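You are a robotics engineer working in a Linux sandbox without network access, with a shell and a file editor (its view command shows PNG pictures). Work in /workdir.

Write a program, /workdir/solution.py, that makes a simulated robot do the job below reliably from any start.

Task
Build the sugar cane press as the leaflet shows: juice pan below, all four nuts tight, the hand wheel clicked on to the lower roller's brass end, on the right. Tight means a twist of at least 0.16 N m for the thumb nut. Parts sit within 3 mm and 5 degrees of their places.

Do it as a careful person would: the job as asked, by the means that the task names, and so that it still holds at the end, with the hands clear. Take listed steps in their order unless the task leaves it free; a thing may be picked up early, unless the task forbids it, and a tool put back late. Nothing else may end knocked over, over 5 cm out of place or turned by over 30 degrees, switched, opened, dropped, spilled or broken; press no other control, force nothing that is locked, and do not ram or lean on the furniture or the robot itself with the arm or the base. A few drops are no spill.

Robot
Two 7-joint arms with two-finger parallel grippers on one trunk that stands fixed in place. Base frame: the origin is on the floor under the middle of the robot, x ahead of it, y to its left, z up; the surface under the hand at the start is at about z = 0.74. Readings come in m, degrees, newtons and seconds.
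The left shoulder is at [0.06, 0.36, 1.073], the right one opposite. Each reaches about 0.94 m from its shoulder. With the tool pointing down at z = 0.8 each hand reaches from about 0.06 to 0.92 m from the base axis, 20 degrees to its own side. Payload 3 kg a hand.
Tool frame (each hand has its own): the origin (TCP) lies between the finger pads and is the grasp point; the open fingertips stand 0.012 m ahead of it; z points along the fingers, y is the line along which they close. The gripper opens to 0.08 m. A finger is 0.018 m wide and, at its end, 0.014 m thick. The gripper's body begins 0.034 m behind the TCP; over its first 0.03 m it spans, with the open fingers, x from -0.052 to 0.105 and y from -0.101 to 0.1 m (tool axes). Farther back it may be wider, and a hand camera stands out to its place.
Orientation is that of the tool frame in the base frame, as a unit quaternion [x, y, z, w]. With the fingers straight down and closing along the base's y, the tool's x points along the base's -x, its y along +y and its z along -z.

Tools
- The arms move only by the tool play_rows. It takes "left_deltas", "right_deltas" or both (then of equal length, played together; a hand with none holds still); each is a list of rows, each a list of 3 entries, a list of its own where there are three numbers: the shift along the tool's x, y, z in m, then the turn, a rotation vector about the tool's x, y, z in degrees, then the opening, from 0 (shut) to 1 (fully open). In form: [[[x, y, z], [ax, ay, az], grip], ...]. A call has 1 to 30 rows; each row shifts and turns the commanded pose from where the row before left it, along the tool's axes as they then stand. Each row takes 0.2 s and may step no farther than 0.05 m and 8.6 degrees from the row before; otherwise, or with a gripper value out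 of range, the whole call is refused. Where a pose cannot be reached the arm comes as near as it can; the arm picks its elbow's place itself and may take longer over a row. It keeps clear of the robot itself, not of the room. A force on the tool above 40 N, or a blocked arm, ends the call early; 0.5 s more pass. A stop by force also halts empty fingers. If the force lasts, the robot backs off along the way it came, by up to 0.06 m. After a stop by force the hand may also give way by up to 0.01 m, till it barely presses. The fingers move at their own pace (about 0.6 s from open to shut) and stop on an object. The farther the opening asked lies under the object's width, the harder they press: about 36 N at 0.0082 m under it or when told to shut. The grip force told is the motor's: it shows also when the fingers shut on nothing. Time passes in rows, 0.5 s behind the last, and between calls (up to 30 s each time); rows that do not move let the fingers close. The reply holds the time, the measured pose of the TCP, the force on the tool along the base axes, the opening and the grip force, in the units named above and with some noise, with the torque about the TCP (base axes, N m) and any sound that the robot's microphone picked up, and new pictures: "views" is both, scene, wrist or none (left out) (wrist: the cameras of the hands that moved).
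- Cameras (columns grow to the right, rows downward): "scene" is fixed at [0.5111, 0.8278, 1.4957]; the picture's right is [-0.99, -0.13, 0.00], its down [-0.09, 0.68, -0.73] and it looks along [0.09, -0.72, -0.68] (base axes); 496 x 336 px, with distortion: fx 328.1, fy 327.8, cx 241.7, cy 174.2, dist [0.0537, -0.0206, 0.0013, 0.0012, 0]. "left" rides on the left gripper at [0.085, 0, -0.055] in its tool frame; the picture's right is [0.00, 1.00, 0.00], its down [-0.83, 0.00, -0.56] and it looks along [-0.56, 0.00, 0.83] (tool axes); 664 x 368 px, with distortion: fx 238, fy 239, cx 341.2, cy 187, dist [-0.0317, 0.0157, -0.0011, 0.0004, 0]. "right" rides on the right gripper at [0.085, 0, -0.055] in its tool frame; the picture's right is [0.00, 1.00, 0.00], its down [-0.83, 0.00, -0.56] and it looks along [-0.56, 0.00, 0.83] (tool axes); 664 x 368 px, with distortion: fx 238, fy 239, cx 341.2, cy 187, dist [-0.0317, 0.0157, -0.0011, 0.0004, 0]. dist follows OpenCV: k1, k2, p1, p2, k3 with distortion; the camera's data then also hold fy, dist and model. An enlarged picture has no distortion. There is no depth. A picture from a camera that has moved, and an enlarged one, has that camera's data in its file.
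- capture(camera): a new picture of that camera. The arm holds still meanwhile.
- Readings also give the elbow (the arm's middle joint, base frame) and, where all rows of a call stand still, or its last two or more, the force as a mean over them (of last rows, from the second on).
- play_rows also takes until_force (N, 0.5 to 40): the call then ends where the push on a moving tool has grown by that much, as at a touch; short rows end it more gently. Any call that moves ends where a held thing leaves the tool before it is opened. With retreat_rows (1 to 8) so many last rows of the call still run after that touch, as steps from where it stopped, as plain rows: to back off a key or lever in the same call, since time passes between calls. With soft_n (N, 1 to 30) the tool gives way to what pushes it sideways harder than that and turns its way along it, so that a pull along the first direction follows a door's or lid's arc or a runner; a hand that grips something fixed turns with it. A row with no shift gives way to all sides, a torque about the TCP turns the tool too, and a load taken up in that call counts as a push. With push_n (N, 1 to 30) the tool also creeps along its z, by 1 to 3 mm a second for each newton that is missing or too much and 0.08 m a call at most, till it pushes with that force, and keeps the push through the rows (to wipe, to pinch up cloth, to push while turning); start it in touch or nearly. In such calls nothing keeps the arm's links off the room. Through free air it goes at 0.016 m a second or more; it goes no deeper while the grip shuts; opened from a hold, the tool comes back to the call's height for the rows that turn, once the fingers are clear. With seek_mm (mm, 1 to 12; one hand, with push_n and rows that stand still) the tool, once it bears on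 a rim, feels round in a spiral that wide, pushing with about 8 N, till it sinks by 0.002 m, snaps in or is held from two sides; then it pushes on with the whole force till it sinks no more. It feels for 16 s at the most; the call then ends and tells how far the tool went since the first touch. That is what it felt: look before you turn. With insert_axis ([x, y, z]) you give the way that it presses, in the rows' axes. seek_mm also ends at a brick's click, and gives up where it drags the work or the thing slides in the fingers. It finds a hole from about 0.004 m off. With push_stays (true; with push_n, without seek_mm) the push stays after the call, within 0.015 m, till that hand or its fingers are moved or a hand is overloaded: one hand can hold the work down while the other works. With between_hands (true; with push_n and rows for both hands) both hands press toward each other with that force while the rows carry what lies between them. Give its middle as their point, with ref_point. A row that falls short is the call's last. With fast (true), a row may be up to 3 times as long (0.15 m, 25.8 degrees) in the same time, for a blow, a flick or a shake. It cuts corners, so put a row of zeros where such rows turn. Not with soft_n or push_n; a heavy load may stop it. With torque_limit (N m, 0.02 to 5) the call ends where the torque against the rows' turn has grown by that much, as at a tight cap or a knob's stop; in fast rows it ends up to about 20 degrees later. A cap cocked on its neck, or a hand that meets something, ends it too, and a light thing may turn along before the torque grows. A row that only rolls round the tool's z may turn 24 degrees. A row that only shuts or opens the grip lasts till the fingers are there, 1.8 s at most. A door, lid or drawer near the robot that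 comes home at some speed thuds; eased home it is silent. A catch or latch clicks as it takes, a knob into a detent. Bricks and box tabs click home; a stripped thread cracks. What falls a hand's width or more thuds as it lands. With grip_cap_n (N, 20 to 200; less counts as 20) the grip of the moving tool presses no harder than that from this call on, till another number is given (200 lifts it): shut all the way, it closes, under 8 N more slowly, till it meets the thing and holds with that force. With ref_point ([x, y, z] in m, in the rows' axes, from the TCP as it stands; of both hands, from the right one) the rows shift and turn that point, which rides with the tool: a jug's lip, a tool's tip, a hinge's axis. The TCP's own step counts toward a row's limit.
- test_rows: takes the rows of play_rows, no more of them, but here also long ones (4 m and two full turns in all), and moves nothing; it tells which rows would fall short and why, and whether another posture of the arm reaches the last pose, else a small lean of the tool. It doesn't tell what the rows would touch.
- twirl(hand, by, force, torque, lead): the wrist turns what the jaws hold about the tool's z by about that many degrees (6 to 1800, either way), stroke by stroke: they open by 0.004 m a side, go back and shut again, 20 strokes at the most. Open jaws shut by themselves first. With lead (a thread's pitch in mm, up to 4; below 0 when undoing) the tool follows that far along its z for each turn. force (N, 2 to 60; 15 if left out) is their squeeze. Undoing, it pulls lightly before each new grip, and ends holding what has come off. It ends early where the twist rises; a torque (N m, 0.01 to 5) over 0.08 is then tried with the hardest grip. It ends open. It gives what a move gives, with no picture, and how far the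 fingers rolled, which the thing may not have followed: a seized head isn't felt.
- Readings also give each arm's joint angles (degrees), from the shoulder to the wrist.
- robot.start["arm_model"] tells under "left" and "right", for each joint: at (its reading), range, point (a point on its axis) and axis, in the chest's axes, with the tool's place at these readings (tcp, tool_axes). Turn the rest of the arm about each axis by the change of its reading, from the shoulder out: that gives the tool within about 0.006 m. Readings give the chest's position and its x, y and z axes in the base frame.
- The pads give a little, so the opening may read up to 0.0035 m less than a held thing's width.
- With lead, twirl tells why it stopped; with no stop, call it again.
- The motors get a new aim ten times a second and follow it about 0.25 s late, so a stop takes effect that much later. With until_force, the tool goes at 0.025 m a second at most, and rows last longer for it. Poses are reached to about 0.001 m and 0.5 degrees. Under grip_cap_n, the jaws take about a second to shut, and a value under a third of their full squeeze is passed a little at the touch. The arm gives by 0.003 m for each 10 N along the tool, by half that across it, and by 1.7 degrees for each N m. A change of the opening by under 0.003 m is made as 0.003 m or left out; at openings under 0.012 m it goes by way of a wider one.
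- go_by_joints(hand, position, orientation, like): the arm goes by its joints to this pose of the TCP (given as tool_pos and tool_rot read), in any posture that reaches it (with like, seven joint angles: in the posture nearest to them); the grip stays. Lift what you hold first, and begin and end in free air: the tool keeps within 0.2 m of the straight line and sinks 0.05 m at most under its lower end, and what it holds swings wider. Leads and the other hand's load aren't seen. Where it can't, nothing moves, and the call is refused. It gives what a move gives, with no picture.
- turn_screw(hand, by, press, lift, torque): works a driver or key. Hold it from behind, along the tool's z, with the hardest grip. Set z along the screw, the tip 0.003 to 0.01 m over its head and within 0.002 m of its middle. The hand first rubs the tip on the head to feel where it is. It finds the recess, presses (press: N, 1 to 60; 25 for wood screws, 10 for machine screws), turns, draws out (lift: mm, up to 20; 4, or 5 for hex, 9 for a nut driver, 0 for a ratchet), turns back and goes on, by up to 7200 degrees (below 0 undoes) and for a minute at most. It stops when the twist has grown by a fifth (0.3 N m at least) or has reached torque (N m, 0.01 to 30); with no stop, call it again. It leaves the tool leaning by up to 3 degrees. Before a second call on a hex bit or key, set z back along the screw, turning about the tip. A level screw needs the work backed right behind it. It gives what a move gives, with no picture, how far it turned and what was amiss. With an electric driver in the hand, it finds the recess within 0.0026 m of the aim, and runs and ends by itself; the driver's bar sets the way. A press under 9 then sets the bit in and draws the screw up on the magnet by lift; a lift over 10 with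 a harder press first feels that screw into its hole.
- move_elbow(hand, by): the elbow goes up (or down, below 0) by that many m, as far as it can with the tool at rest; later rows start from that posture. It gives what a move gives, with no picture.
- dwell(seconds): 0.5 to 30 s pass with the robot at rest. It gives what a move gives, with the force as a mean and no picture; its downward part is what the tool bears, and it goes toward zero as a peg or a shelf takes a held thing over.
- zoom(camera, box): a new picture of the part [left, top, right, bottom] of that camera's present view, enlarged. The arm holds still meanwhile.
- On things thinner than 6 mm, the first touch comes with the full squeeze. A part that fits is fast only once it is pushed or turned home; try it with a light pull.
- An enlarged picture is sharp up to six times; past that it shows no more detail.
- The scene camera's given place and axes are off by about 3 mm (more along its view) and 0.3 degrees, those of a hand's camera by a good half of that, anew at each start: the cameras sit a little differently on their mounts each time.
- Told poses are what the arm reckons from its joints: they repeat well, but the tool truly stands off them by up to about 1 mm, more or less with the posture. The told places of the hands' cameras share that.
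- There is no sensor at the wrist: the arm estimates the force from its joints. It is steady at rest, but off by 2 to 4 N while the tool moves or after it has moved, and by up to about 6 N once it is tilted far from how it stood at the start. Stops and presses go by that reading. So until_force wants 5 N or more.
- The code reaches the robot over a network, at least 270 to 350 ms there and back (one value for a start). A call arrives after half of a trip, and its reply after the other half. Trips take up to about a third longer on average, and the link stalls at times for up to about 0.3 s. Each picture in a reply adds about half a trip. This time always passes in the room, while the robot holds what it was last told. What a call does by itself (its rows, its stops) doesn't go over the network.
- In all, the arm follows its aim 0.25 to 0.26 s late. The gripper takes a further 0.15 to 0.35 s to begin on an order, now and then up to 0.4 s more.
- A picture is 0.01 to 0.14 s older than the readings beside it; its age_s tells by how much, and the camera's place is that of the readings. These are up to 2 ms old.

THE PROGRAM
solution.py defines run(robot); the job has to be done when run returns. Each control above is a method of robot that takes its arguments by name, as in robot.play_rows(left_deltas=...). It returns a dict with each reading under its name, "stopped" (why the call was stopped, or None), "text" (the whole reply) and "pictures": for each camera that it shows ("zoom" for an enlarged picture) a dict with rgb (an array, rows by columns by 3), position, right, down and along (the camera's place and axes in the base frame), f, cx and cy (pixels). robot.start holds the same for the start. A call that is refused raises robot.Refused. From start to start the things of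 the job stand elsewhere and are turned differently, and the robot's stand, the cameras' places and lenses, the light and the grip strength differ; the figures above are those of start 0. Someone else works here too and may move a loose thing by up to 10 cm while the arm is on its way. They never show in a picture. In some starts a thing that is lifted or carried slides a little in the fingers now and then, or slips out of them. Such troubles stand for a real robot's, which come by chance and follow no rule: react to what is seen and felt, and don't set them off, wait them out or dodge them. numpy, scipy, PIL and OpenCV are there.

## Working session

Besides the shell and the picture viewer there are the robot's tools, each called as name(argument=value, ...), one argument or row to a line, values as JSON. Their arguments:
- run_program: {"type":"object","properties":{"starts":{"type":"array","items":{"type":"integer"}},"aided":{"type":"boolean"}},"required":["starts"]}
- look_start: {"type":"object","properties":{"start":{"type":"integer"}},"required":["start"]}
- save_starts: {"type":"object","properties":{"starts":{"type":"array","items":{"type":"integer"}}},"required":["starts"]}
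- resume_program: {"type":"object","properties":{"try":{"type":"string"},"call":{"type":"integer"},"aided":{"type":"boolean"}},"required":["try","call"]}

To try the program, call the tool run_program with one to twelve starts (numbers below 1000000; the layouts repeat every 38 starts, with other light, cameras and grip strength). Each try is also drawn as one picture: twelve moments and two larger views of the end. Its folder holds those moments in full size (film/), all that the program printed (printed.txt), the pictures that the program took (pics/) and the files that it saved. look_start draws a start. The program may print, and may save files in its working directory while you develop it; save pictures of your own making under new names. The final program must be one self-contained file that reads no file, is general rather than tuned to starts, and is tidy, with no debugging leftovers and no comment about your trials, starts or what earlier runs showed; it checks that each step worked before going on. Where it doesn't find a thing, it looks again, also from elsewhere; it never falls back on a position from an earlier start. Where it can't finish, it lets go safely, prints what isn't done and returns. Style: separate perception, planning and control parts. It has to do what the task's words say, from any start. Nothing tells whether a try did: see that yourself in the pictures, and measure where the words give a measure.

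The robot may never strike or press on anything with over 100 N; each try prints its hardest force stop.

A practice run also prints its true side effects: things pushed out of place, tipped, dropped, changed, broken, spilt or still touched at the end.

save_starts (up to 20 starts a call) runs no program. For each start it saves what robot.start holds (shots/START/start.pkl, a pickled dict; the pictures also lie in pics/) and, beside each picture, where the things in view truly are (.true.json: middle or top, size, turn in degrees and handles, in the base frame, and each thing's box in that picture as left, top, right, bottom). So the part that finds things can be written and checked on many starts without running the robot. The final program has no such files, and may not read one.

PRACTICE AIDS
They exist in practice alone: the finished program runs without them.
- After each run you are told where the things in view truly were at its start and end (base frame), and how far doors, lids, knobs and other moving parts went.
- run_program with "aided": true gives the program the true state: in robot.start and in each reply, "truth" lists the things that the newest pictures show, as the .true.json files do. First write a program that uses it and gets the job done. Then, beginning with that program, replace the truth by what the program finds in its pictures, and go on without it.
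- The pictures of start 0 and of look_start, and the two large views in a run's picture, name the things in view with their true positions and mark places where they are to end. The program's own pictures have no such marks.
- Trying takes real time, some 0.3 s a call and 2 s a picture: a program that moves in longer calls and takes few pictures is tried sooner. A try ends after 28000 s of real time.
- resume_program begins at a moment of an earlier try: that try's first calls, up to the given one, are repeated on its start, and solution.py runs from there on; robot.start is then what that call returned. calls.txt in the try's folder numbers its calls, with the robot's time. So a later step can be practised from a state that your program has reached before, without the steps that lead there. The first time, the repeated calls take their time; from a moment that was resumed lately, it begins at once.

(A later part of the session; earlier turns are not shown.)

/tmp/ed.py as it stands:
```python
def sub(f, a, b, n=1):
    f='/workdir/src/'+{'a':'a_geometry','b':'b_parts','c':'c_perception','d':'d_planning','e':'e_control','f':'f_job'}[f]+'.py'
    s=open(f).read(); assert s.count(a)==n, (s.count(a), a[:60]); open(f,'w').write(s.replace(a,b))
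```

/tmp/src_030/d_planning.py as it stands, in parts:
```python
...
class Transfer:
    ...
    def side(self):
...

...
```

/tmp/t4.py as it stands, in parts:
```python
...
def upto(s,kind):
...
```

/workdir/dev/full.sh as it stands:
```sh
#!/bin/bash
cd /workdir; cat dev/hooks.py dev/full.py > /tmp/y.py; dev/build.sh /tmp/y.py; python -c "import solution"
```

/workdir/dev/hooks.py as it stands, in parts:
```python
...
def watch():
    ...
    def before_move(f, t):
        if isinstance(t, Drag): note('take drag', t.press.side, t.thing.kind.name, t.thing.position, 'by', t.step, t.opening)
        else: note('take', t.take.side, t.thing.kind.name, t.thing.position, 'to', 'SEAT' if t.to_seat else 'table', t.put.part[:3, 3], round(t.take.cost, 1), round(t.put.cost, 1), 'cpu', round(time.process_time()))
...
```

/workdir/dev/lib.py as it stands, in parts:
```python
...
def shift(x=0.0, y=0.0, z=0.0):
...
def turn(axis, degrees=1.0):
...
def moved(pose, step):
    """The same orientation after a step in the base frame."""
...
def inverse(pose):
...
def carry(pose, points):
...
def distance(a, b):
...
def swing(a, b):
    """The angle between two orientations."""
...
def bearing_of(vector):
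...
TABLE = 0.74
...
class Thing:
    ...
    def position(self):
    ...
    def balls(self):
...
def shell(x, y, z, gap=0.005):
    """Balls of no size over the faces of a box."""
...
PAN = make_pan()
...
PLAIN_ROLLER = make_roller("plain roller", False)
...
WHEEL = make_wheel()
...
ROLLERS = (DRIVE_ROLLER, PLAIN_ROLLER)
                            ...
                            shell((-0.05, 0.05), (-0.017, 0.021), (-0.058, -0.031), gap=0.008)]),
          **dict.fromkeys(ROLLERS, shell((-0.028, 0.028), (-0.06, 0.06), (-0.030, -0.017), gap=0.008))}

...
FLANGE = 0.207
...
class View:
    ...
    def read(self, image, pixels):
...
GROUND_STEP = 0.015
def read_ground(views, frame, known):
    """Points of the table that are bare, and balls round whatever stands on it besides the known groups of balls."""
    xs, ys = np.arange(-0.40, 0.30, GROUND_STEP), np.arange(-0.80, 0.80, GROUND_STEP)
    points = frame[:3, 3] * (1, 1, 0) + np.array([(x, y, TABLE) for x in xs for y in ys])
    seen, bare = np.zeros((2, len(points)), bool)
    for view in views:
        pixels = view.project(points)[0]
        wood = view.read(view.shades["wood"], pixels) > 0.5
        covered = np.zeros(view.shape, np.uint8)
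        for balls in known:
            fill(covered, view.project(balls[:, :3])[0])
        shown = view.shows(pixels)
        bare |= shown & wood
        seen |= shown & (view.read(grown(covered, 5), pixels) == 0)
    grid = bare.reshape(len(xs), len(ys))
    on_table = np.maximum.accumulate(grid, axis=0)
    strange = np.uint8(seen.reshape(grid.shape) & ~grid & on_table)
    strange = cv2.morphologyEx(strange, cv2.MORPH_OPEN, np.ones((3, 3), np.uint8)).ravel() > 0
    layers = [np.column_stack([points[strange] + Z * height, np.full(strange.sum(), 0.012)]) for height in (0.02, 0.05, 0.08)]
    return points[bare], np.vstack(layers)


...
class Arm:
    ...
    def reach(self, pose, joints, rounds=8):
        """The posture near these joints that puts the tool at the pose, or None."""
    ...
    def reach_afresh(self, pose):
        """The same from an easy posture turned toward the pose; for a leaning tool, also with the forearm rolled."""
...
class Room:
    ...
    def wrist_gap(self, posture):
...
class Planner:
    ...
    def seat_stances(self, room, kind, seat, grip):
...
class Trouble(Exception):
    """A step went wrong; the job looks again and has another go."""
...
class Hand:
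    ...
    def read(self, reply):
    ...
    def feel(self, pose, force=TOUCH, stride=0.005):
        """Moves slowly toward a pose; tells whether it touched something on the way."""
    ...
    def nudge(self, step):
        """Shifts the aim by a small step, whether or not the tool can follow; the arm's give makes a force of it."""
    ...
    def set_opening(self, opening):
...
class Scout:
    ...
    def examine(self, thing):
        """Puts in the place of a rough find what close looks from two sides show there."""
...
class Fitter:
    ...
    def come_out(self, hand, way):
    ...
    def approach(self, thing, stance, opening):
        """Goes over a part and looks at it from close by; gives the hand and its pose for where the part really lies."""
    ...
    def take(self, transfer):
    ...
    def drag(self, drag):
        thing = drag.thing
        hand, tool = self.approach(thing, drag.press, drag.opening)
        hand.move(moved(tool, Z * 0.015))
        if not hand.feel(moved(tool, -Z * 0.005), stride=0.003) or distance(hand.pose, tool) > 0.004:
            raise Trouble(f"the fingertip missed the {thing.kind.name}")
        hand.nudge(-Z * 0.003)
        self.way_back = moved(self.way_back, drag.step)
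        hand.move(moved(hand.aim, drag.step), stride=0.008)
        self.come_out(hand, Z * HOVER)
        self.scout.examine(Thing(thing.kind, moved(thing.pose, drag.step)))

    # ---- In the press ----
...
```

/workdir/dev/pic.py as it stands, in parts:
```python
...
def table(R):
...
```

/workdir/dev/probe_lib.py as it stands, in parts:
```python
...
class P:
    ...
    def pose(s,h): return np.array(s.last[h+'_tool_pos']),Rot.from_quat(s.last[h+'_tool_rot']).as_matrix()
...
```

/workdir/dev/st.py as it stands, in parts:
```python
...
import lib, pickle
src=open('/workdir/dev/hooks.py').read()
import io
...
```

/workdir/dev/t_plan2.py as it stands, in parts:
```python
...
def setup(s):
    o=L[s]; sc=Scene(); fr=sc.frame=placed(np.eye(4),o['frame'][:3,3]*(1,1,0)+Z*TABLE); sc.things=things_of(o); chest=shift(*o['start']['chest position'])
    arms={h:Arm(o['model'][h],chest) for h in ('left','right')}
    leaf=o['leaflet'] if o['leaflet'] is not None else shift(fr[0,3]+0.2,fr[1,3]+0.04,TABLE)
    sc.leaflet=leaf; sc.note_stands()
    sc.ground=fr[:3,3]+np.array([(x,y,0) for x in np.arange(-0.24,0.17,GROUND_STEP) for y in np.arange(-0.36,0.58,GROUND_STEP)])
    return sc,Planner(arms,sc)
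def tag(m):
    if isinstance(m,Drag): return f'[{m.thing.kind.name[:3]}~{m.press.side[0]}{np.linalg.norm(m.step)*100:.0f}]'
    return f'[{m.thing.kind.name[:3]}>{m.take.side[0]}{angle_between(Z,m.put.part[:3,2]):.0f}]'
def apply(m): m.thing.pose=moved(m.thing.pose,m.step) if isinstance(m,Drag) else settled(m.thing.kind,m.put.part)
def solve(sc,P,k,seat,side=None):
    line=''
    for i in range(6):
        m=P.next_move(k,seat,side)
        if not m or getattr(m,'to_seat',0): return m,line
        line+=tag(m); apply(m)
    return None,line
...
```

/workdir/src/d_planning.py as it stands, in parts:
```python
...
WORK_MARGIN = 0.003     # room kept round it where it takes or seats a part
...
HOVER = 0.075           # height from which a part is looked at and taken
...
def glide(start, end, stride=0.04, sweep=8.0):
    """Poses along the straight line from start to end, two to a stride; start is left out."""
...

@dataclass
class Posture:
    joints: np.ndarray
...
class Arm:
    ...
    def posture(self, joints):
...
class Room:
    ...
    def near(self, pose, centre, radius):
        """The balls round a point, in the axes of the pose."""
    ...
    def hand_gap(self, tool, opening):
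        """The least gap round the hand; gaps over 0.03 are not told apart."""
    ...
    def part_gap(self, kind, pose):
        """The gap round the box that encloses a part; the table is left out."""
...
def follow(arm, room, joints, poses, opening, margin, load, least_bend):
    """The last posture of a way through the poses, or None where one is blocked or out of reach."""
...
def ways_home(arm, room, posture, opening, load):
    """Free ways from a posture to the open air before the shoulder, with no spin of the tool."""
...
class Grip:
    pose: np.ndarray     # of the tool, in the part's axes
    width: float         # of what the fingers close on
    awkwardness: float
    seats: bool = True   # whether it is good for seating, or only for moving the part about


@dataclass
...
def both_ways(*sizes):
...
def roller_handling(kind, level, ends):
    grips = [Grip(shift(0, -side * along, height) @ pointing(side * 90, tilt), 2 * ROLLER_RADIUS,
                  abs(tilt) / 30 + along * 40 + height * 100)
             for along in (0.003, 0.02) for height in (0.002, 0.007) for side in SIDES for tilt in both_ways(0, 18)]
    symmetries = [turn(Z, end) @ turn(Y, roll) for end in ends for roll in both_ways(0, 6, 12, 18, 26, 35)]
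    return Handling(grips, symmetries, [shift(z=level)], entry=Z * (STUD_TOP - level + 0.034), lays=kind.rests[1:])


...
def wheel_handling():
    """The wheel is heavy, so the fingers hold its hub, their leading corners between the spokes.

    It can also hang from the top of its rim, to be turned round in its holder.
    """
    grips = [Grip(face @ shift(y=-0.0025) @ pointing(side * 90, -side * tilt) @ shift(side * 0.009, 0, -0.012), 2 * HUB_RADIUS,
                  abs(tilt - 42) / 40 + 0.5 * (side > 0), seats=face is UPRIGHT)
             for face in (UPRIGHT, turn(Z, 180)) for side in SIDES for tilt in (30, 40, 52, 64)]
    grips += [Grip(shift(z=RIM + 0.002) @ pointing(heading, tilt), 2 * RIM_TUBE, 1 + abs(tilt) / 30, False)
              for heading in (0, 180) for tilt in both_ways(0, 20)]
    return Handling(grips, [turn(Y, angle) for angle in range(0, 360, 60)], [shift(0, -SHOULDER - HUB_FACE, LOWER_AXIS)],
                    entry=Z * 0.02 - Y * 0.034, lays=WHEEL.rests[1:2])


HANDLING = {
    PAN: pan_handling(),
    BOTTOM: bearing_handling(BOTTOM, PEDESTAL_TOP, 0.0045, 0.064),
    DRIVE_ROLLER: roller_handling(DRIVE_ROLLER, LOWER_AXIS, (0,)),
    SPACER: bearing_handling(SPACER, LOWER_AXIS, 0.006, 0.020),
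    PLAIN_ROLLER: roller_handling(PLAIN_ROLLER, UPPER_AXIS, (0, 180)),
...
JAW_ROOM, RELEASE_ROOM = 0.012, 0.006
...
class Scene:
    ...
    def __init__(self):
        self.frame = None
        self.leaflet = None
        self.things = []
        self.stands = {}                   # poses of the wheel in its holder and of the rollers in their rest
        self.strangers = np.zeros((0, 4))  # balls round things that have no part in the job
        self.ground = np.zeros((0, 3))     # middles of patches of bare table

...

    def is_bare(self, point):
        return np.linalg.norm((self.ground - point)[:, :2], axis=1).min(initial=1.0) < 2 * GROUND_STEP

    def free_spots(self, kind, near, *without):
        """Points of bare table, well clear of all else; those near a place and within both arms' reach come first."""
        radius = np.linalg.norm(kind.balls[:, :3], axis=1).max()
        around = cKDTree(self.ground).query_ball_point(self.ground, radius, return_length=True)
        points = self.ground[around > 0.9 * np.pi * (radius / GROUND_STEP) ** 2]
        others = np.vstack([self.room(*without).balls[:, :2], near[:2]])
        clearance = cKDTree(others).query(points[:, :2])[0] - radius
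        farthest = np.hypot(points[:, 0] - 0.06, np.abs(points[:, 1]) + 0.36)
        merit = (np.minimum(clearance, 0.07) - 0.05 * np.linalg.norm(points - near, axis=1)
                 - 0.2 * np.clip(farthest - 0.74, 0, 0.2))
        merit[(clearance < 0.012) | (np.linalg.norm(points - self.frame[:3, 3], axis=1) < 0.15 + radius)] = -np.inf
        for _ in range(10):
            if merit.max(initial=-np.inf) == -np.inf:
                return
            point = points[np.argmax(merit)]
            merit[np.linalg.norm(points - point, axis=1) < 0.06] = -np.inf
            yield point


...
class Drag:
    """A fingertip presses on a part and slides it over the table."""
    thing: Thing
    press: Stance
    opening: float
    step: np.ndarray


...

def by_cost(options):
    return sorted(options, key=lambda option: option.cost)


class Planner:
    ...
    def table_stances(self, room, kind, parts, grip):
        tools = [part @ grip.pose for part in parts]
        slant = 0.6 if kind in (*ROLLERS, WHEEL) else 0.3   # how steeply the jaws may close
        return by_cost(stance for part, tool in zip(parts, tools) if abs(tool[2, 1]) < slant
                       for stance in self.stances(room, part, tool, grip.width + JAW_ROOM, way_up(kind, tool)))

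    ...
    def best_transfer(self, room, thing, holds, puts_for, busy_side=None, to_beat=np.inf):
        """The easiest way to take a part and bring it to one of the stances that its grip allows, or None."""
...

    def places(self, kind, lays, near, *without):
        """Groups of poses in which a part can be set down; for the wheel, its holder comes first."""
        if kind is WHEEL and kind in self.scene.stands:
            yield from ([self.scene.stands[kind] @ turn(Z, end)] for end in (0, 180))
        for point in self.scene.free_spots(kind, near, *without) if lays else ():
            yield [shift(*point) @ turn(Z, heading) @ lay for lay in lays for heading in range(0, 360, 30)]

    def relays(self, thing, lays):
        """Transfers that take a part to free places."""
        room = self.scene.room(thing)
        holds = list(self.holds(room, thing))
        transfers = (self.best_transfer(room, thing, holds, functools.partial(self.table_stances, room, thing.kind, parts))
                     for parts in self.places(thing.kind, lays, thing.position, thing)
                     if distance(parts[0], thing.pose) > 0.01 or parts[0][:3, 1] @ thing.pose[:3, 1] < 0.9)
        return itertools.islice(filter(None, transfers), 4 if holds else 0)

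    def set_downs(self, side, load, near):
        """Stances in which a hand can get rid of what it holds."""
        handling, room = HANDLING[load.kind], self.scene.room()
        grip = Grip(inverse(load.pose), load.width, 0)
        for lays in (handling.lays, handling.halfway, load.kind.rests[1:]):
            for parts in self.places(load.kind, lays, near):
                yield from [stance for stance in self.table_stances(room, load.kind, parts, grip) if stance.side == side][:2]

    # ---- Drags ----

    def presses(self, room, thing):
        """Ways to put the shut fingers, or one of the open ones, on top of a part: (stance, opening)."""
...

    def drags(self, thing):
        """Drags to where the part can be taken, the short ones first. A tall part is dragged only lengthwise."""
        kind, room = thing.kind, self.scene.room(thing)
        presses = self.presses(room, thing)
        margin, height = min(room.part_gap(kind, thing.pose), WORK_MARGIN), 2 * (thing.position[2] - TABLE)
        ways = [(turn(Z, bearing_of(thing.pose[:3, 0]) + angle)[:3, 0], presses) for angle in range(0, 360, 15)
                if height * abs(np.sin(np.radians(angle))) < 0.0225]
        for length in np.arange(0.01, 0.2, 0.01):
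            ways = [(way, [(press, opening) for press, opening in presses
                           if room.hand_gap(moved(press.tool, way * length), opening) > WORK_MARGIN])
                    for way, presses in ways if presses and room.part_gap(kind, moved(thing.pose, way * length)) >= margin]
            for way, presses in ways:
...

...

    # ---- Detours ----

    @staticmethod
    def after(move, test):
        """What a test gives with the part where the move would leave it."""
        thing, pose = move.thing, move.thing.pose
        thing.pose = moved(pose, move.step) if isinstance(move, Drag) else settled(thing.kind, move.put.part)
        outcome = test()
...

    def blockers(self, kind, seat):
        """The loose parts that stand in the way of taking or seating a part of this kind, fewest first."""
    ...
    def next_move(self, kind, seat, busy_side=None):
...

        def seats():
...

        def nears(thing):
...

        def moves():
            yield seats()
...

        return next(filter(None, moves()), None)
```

View /tmp/m.png

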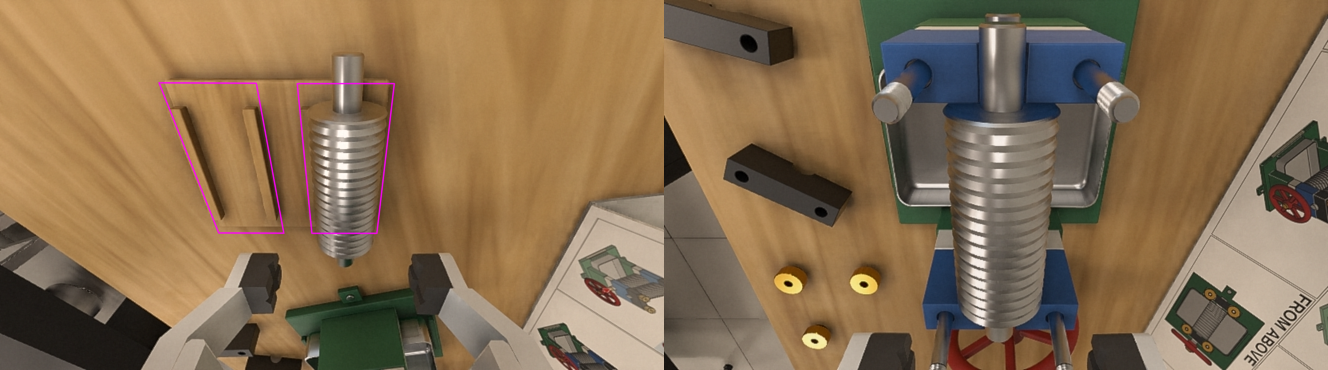

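```bash
cd /workdir; python - <<'E'
import sys; sys.path.insert(0,'/tmp')
from ed import sub
sub('d','''for height in (0.002, 0.007) for side''','''for height in (0.002, 0.008) for side''')
sub('d','''both_ways(0, 6, 12, 18, 26, 35)]''','''both_ways(0, 7, 14, 20, 27, 35)]''')
sub('d','''    seats: bool = True   # whether it is good for seating, or only for moving the part about
''','''    seats: bool = True   # whether it is good for seating, or only for moving the part about
    hangs: bool = False  # whether the part has to hang straight down from it
''')
sub('d','''1 + abs(tilt) / 30, False)
              for heading''','''1 + abs(tilt) / 30, False, True)
              for heading''')
sub('d','''        return by_cost(stance for part, tool in zip(parts, tools) if abs(tool[2, 1]) < slant
''','''        return by_cost(stance for part, tool in zip(parts, tools) if abs(tool[2, 1]) < slant and (part[2, 2] > 0.85 or not grip.hangs)
''')
sub('d','''    """A fingertip presses on a part and slides it over the table."""
    thing: Thing
    press: Stance
    opening: float
    step: np.ndarray
''','''    """A part slides over the table under a fingertip, or the wheel is turned with its holder."""
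    thing: Thing
    press: Stance
    opening: float
    motion: np.ndarray   # of hand and part, in the base frame
''')
sub('d','''        self.strangers = np.zeros((0, 4))  # balls''','''        self.holder_turned = False
        self.strangers = np.zeros((0, 4))  # balls''')
sub('d','''        others = np.vstack([self.room(*without).balls[:, :2], near[:2]])
        clearance = cKDTree(others).query(points[:, :2])[0] - radius
''','''        clearance = cKDTree(self.room(*without).balls[:, :2]).query(points[:, :2])[0] - radius
''')
sub('d','''        merit[(clearance < 0.012) | (np.linalg.norm(points - self.frame[:3, 3], axis=1) < 0.15 + radius)] = -np.inf
        for _ in range(10):''','''        merit[(clearance < 0.006) | (np.linalg.norm(points - self.frame[:3, 3], axis=1) < 0.15 + radius)] = -np.inf
        for _ in range(16):''')
s=open('/workdir/src/d_planning.py').read()
a=s.index('    def places(self'); b=s.index('    def set_downs')
s=s[:a]+'''    def places(self, kind, lays, near, *without, singly=False):
        """Groups of poses in which a part can be set down, a group to a spot or to a heading. The wheel's holder comes first."""
        if kind is WHEEL and kind in self.scene.stands:
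            yield from ([self.scene.stands[kind] @ turn(Z, end)] for end in (0, 180))
        for point in self.scene.free_spots(kind, near, *without) if lays else ():
            groups = [[shift(*point) @ turn(Z, heading) @ lay for lay in lays] for heading in range(0, 360, 30)]
            yield from groups if singly else [sum(groups, [])]

    def relays(self, thing, lays, least=0.0, singly=False):
        """Transfers that take a part to free places, at least that far from where it is; the first few, unless singly."""
        room = self.scene.room(thing)
        holds = list(self.holds(room, thing))
        transfers = (self.best_transfer(room, thing, holds, functools.partial(self.table_stances, room, thing.kind, parts))
                     for parts in self.places(thing.kind, lays, thing.position, thing, singly=singly)
                     if distance(parts[0], thing.pose) >= least)
        return itertools.islice(filter(None, transfers), 0 if not holds else 100 if singly else 4)

'''+s[b:]
a=s.index('    def drags(self'); b=s.index('    # ---- Detours')
s=s[:a]+'''    def drags(self, thing, is_goal):
        """Drags to where the part meets a test, the short ones first. A tall part is dragged only lengthwise."""
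        kind, room = thing.kind, self.scene.room(thing)
        presses = self.presses(room, thing)
        margin, height = min(room.part_gap(kind, thing.pose), WORK_MARGIN), 2 * (thing.position[2] - TABLE)
        ways = [(turn(Z, bearing_of(thing.pose[:3, 0]) + angle)[:3, 0], presses) for angle in range(0, 360, 15)
                if height * abs(np.sin(np.radians(angle))) < 0.0225]
        for length in np.arange(0.01, 0.2, 0.01):
            ways = [(way, [(press, opening) for press, opening in presses
                           if room.hand_gap(moved(press.tool, way * length), opening) > WORK_MARGIN])
                    for way, presses in ways if presses and room.part_gap(kind, moved(thing.pose, way * length)) >= margin]
            for way, presses in ways:
                spare = Thing(kind, moved(thing.pose, way * (length - 0.005)))   # the part may lag behind the finger
                if presses and self.scene.is_bare(spare.position) and is_goal(room, spare):
                    drags = (Drag(thing, press, opening, shift(*way * length)) for press, opening in presses)
                    yield from itertools.islice((drag for drag in drags if self.can_drag(room, drag)), 1)

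    def swivels(self, thing):
        """Drags that turn the wheel by the top of its rim, and its holder with it; that is done only once."""
        holder, room = self.scene.stands.get(thing.kind), self.scene.room(thing)
        if thing.kind is WHEEL and holder is not None and distance(holder, thing.pose) < 0.01 and not self.scene.holder_turned:
            motions = [holder @ turn(Z, angle) @ inverse(holder) for angle in both_ways(14, 22)]
            drags = (Drag(thing, take, grip.width + JAW_ROOM, motion) for motion in motions
                     for grip, takes in self.holds(room, thing) if grip.hangs for take in takes)
            yield from (drag for drag in drags if self.can_drag(room, drag))

    def can_drag(self, room, drag):
        press, arm, end = drag.press, self.arms[drag.press.side], drag.motion @ drag.press.tool
        poses = glide(press.outer, press.tool) + glide(press.tool, end) + glide(end, moved(end, Z * HOVER))
        return (follow(arm, room, press.posture.joints, poses, drag.opening, WORK_MARGIN, None, 5) is not None
                and any(ways_home(arm, room, press.posture, drag.opening, None)))

    def remoteness(self, thing):
        return min(np.linalg.norm(thing.position - arm.shoulder) for arm in self.arms.values())

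'''+s[b:]
s=s.replace("thing.pose = moved(pose, move.step) if","thing.pose = move.motion @ pose if")
a=s.index('        def moves():'); b=s.index('        return next(filter(None, moves())')
s=s[:a]+'''        def detours(thing):
            drags = itertools.islice(self.drags(thing, lambda room, part: any(self.holds(room, part))), 8)
            ways = [self.swivels(thing), drags, self.relays(thing, handling.halfway)]
            return itertools.chain(*ways if thing.pose[2, 2] > 0.9 else ways[::-1])

        def moves():
            yield seats()
            yield from (move for thing in things for move in self.relays(thing, handling.lays) if self.after(move, seats))
            yield from (move for thing in things for move in detours(thing) if self.after(move, lambda: nears(thing)))
            clearings = [move for other in self.blockers(kind, seat)[:3]
                         for move in itertools.islice(self.relays(other, HANDLING[other.kind].lays, least=0.08), 2)]
            yield from (move for move in clearings if self.after(move, seats))
            yield from (move for thing in things for move in self.relays(thing, handling.lays, singly=True) if self.after(move, seats))
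            for gain, thing in itertools.product((0.08, 0.05, 0.02), things):
                if self.remoteness(thing) > 0.85:
                    yield from self.drags(thing, lambda room, part: self.remoteness(part) < self.remoteness(thing) - gain)
            yield from clearings

'''+s[b:]
open('/workdir/src/d_planning.py','w').write(s)
sub('f','''        thing = drag.thing
        hand, tool = self.approach(thing, drag.press, drag.opening)
        hand.move(moved(tool, Z * 0.015))
        if not hand.feel(moved(tool, -Z * 0.005), stride=0.003) or distance(hand.pose, tool) > 0.004:
            raise Trouble(f"the fingertip missed the {thing.kind.name}")
        hand.nudge(-Z * 0.003)
        self.way_back = moved(self.way_back, drag.step)
        hand.move(moved(hand.aim, drag.step), stride=0.008)
        self.come_out(hand, Z * HOVER)
        self.scout.examine(Thing(thing.kind, moved(thing.pose, drag.step)))
''','''        thing, scene = drag.thing, self.scene
        hand, tool = self.approach(thing, drag.press, drag.opening)
        hand.move(moved(tool, Z * 0.025))
        if thing.kind is WHEEL:
            hand.feel(tool)
            hand.set_opening(0)
            scene.stands[WHEEL], scene.holder_turned = drag.motion @ scene.stands[WHEEL], True
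        elif hand.feel(moved(tool, -Z * 0.005), stride=0.003) and distance(hand.pose, tool) < 0.004:
            hand.nudge(-Z * 0.003)
        else:
            raise Trouble(f"the fingertip missed the {thing.kind.name}")
        self.way_back = drag.motion @ self.way_back
        hand.move(drag.motion @ hand.aim, stride=0.008)
        hand.set_opening(drag.opening)
        self.come_out(hand, Z * HOVER)
        self.scout.examine(Thing(thing.kind, drag.motion @ thing.pose))
''')
s=open('/workdir/dev/hooks.py').read(); s=s.replace("'by', t.step,","'to', (t.motion @ t.thing.pose)[:3, 3],"); open('/workdir/dev/hooks.py','w').write(s)
s=open('/workdir/dev/t_plan2.py').read()
s=s.replace("{np.linalg.norm(m.step)*100:.0f}]'","{distance(m.motion@m.thing.pose,m.thing.pose)*100:.0f}/{swing(m.motion,np.eye(4)):.0f}]'").replace("moved(m.thing.pose,m.step)","m.motion@m.thing.pose").replace("np.arange(-0.24,0.17,GROUND_STEP) for y in np.arange(-0.36,0.58","np.arange(-0.25,0.17,GROUND_STEP) for y in np.arange(-0.45,0.58").replace("line+=tag(m); apply(m)","line+=tag(m); apply(m); sc.holder_turned|=isinstance(m,Drag) and m.thing.kind is WHEEL")
open('/workdir/dev/t_plan2.py','w').write(s)
E
dev/full.sh; cd dev; timeout 560 ./all.sh t_plan2.py 10 2 34 34 2>&1 | cut -c1-300
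```

```text
 2 .............[han~r0/14]har3  8
34 ..[bot~l7/0][bot~l3/0][bot~l16/0][bot>l0]bor5 ........... 57
10 JUI:---- .bol6 ...PLA:---- ..thl6 ...[han~r0/22]har5  51
34 ..[bot~l7/0][bot~l3/0][bot~l16/0][bot>l0]bor5 ........... 51
```

```bash
cd /workdir/dev; export OMP_NUM_THREADS=1; cat > /tmp/t8.py <<'E'
import sys; sys.path.insert(0,'/tmp')
from t4 import *
def why(P,room,side,tool,opening):
    arm=P.arms[side]; p=arm.reach_afresh(tool); d=np.linalg.norm(carry(tool,(0,0,-FLANGE))-arm.shoulder)
    o=p and arm.reach(moved(tool,Z*HOVER),p.joints,15)
    return f'gap {room.hand_gap(tool,opening)*1e3:.1f} d {d:.3f} J4 {p and round(p.joints[3])} out {bool(o)} wg {p and round(room.wrist_gap(p),3)}'
sc,P,t,seat=upto(10,PLAIN_ROLLER); room=sc.room(t)
for g in [g for g in HANDLING[PLAIN_ROLLER].grips if g.pose[2,3]>0.005][:2]:
  for roll in (14,20,23,27):
    print(roll,why(P,room,'left',t.pose@turn(Y,-roll*np.sign(t.pose[0,0]))@g.pose,0.056))
print([(g.awkwardness,[x.side for x in P.takes(room,t,g)],[x.side for x in P.seat_stances(room,PLAIN_ROLLER,seat,g)][:3]) for g in HANDLING[PLAIN_ROLLER].grips if P.takes(room,t,g)])
sc,P,t,seat=upto(10,PAN); room=sc.room(t); print(t.position)
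for g in HANDLING[PAN].grips:
    a,b=[x.side[0] for x in P.takes(room,t,g)],[x.side[0] for x in P.seat_stances(room,PAN,seat,g)]
    if b: print(g.pose[:3,3],g.pose[:3,2].round(2),a,b)
print([p[:2].round(2) for p in sc.free_spots(PAN,t.position,t)])
E
python /tmp/t8.py
```

```text
14 gap 5.7 d 0.804 J4 None out False wg None
20 gap 2.4 d 0.783 J4 49 out True wg 0.081
23 gap 0.7 d 0.774 J4 54 out True wg 0.081
27 gap 0.0 d 0.761 J4 59 out True wg 0.081
14 gap 5.7 d 0.804 J4 None out False wg None
20 gap 2.4 d 0.783 J4 49 out True wg 0.076
23 gap 0.7 d 0.773 J4 54 out True wg 0.076
27 gap 0.0 d 0.761 J4 59 out True wg 0.076
[]
[ 0.788 -0.218  0.755]
[-0.074  0.     0.007] [ 0. -0. -1.] ['r'] ['l']
[-0.074  0.     0.007] [ 0.  0. -1.] ['r'] ['l']
[array([ 0.83, -0.25]), array([ 0.75, -0.25]), array([0.86, 0.62]), array([0.92, 0.62]), array([0.8 , 0.65]), array([ 0.89, -0.25]), array([0.63, 0.65]), array([0.74, 0.65]), array([0.81, 0.58]), array([0.87, 0.56])]
```

```bash
cd /workdir; python - <<'E'
import sys; sys.path.insert(0,'/tmp')
from ed import sub
sub('b','''          **dict.fromkeys(ROLLERS, shell((-0.028, 0.028), (-0.06, 0.06), (-0.030, -0.017), gap=0.008))}''',
'''          **dict.fromkeys(ROLLERS, np.vstack([shell((-0.03, 0.03), (-0.06, 0.06), (-0.030, -0.022), gap=0.008),
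                                              shell((-0.025, 0.025), (-0.046, 0.046), (-0.022, -0.014), gap=0.008)]))}''')
sub('d','''for height in (0.002, 0.008) for side''','''for height in (0.002, 0.007, 0.011) for side''')
sub('d','''both_ways(0, 7, 14, 20, 27, 35)]''','''both_ways(0, 6, 12, 20, 27, 35)]''')
s=open('/workdir/src/d_planning.py').read()
a=s.index('    def free_spots(self'); b=s.index('@dataclass\nclass Stance')
s=s[:a]+'''    def free_spots(self, radius, spacing, near, *without):
        """Middles of free circles on the table; the roomy ones near a place and within both arms' reach come first."""
        around = cKDTree(self.ground).query_ball_point(self.ground, radius, return_length=True)
        points = self.ground[around > 0.9 * np.pi * (radius / GROUND_STEP) ** 2]
        clearance = cKDTree(self.room(*without).balls[:, :2]).query(points[:, :2])[0] - radius
        farthest = np.hypot(points[:, 0] - 0.06, np.abs(points[:, 1]) + 0.36)
        merit = (np.minimum(clearance, 0.07) - 0.05 * np.linalg.norm(points - near, axis=1)
                 - 0.2 * np.clip(farthest - 0.74, 0, 0.2))
        merit[(clearance < 0.012) | (np.linalg.norm(points - self.frame[:3, 3], axis=1) < 0.15 + radius)] = -np.inf
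        while merit.max(initial=-np.inf) > -np.inf:
            point = points[np.argmax(merit)]
            merit[np.linalg.norm(points - point, axis=1) < spacing] = -np.inf
            yield point


'''+s[b:]
a=s.index('    def places(self'); b=s.index('    def set_downs')
s=s[:a]+'''    def places(self, kind, lays, near, *without):
        """Groups of poses in which a part can be set down; for the wheel, its holder comes first."""
        if kind is WHEEL and kind in self.scene.stands:
            yield from ([self.scene.stands[kind] @ turn(Z, end)] for end in (0, 180))
        spots = self.scene.free_spots(np.linalg.norm(kind.balls[:, :3], axis=1).max(), 0.06, near, *without)
        yield from (all_round(point, lays) for point in itertools.islice(spots, 12 if lays else 0))

    def relays(self, thing, lays, least=0.0):
        """A few transfers that take a part to roomy places, at least that far from where it is."""
        room = self.scene.room(thing)
        holds = list(self.holds(room, thing))
        transfers = (self.best_transfer(room, thing, holds, functools.partial(self.table_stances, room, thing.kind, parts))
                     for parts in self.places(thing.kind, lays, thing.position, thing) if distance(parts[0], thing.pose) >= least)
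        return itertools.islice(filter(None, transfers), 4 if holds else 0)

    def handovers(self, thing, seat):
        """Transfers to any place, however tight, where a hand that can seat the part can take it."""
        kind, room, handling = thing.kind, self.scene.room(thing), HANDLING[thing.kind]
        holds = list(self.holds(room, thing))
        seatings = [(grip, {put.side for put in self.seat_stances(room, kind, seat, grip)}) for grip in handling.grips]
        seatings = [(grip, sides) for grip, sides in seatings if sides]
        for point in self.scene.free_spots(kind.size / 2, 0.03, thing.position, thing) if holds and seatings else ():
            parts = [part for part in all_round(point, handling.lays[:1]) if room.part_gap(kind, part) > 0.008 and any(
                take.side in sides for grip, sides in seatings for take in self.takes(room, Thing(kind, part), grip))]
            yield from filter(None, [self.best_transfer(room, thing, holds, functools.partial(self.table_stances, room, kind, parts))])

'''+s[b:]
s=s.replace('''def by_cost(options):''','''def all_round(point, lays):
    return [shift(*point) @ turn(Z, heading) @ lay for lay in lays for heading in range(0, 360, 30)]


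def by_cost(options):''')
s=s.replace('''            yield from (move for thing in things for move in self.relays(thing, handling.lays, singly=True) if self.after(move, seats))
''','''            yield from (move for thing in things if thing.pose[2, 2] > 0.9
                        for move in self.handovers(thing, seat) if self.after(move, seats))
''')
open('/workdir/src/d_planning.py','w').write(s)
sub('c','''    """Points of the table that are bare, and balls round whatever stands on it besides the known groups of balls."""''',
 '''    """Points of the table top, and balls round whatever stands on it besides the known groups of balls."""''')
sub('c','''    return points[bare], np.vstack(layers)''','''    return points[(on_table & np.maximum.accumulate(grid[::-1], axis=0)[::-1]).ravel() & ~strange], np.vstack(layers)''')
sub('d','''# middles of patches of bare table''','''# middles of patches of the table top''')
sub('d','''    def is_bare(self, point):''','''    def has_ground(self, point):''')
sub('d','''self.scene.is_bare(spare.position)''','''self.scene.has_ground(spare.position)''')
E
sed -i 's/is_bare/has_ground/' dev/t_turn.py; dev/full.sh; cd dev; (timeout 1700 ./all.sh t_plan2.py 10 $(seq 0 9) $(seq 11 37) > /tmp/plan_all.txt 2>&1 &) ; sleep 200; cat /tmp/p0.txt /tmp/p1.txt | cut -c1-250
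```

```text
 0 .............. 7
 2 .............[han~r0/14]har3  8
 4 .[bot>l0]bor5 [bot>l0]bol5 .....[cla~l2/0]cll5 ..... 25
 6 ..[bot>l0]bor5 ........... 17
 8 ........[cla~l4/0]cll4 ..... 40
11 ..[bot~l2/0][bot>l0]bor4 ........... 27
13 ..bor6 .....[cla~r5/0]clr4 ..... 32
10 [jui>r0]jul2 .bol6 ......thl6 ...[han~r0/22]har5  26
 1 ........[cla~r7/0]clr2 ..... 44
 3 [spa>l0]jur2 ............. 18
 5 .[bot>l0]bol5 [bot~l1/0][bot>r0]bol5 ........... 53
 7 ..[bot>l0]bor5 ........... 11
 9 ..[bot~l1/0][bot>l0]bol5 ........... 29
```

```bash
cd /workdir; cat /tmp/plan_all.txt 2>/dev/null | cut -c1-200 | head -60; echo; cat /tmp/p0.txt /tmp/p1.txt 2>/dev/null | cut -c1-160 | head -60; ps aux | grep python | head; wc -l src/*.py solution.py; ls runs | tail -5
```

```text
 0 .............. 7
 2 .............[han~r0/14]har3  8
 4 .[bot>l0]bor5 [bot>l0]bol5 .....[cla~l2/0]cll5 ..... 25
 6 ..[bot>l0]bor5 ........... 17
 8 ........[cla~l4/0]cll4 ..... 40
11 ..[bot~l2/0][bot>l0]bor4 ........... 27
13 ..bor6 .....[cla~r5/0]clr4 ..... 32
10 [jui>r0]jul2 .bol6 ......thl6 ...[han~r0/22]har5  26
 1 ........[cla~r7/0]clr2 ..... 44
 3 [spa>l0]jur2 ............. 18
 5 .[bot>l0]bol5 [bot~l1/0][bot>r0]bol5 ........... 53
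 7 ..[bot>l0]bor5 ........... 11
 9 ..[bot~l1/0][bot>l0]bol5 ........... 29
12 ..[bot>l0]bor4 ..[spa~l2/0]spl4 ........ 28
14 .bol6 [bot>l0]bol6 ........... 12
agent     7435  0.0  0.0   4320  2692 ?        S    16:18   0:00 grep python
    99 src/a_geometry.py
   217 src/b_parts.py
   514 src/c_perception.py
   713 src/d_planning.py
   165 src/e_control.py
   492 src/f_job.py
  2312 solution.py
  4512 total
030_start99
031_start107
032_start107
033_start41
033_start45
```

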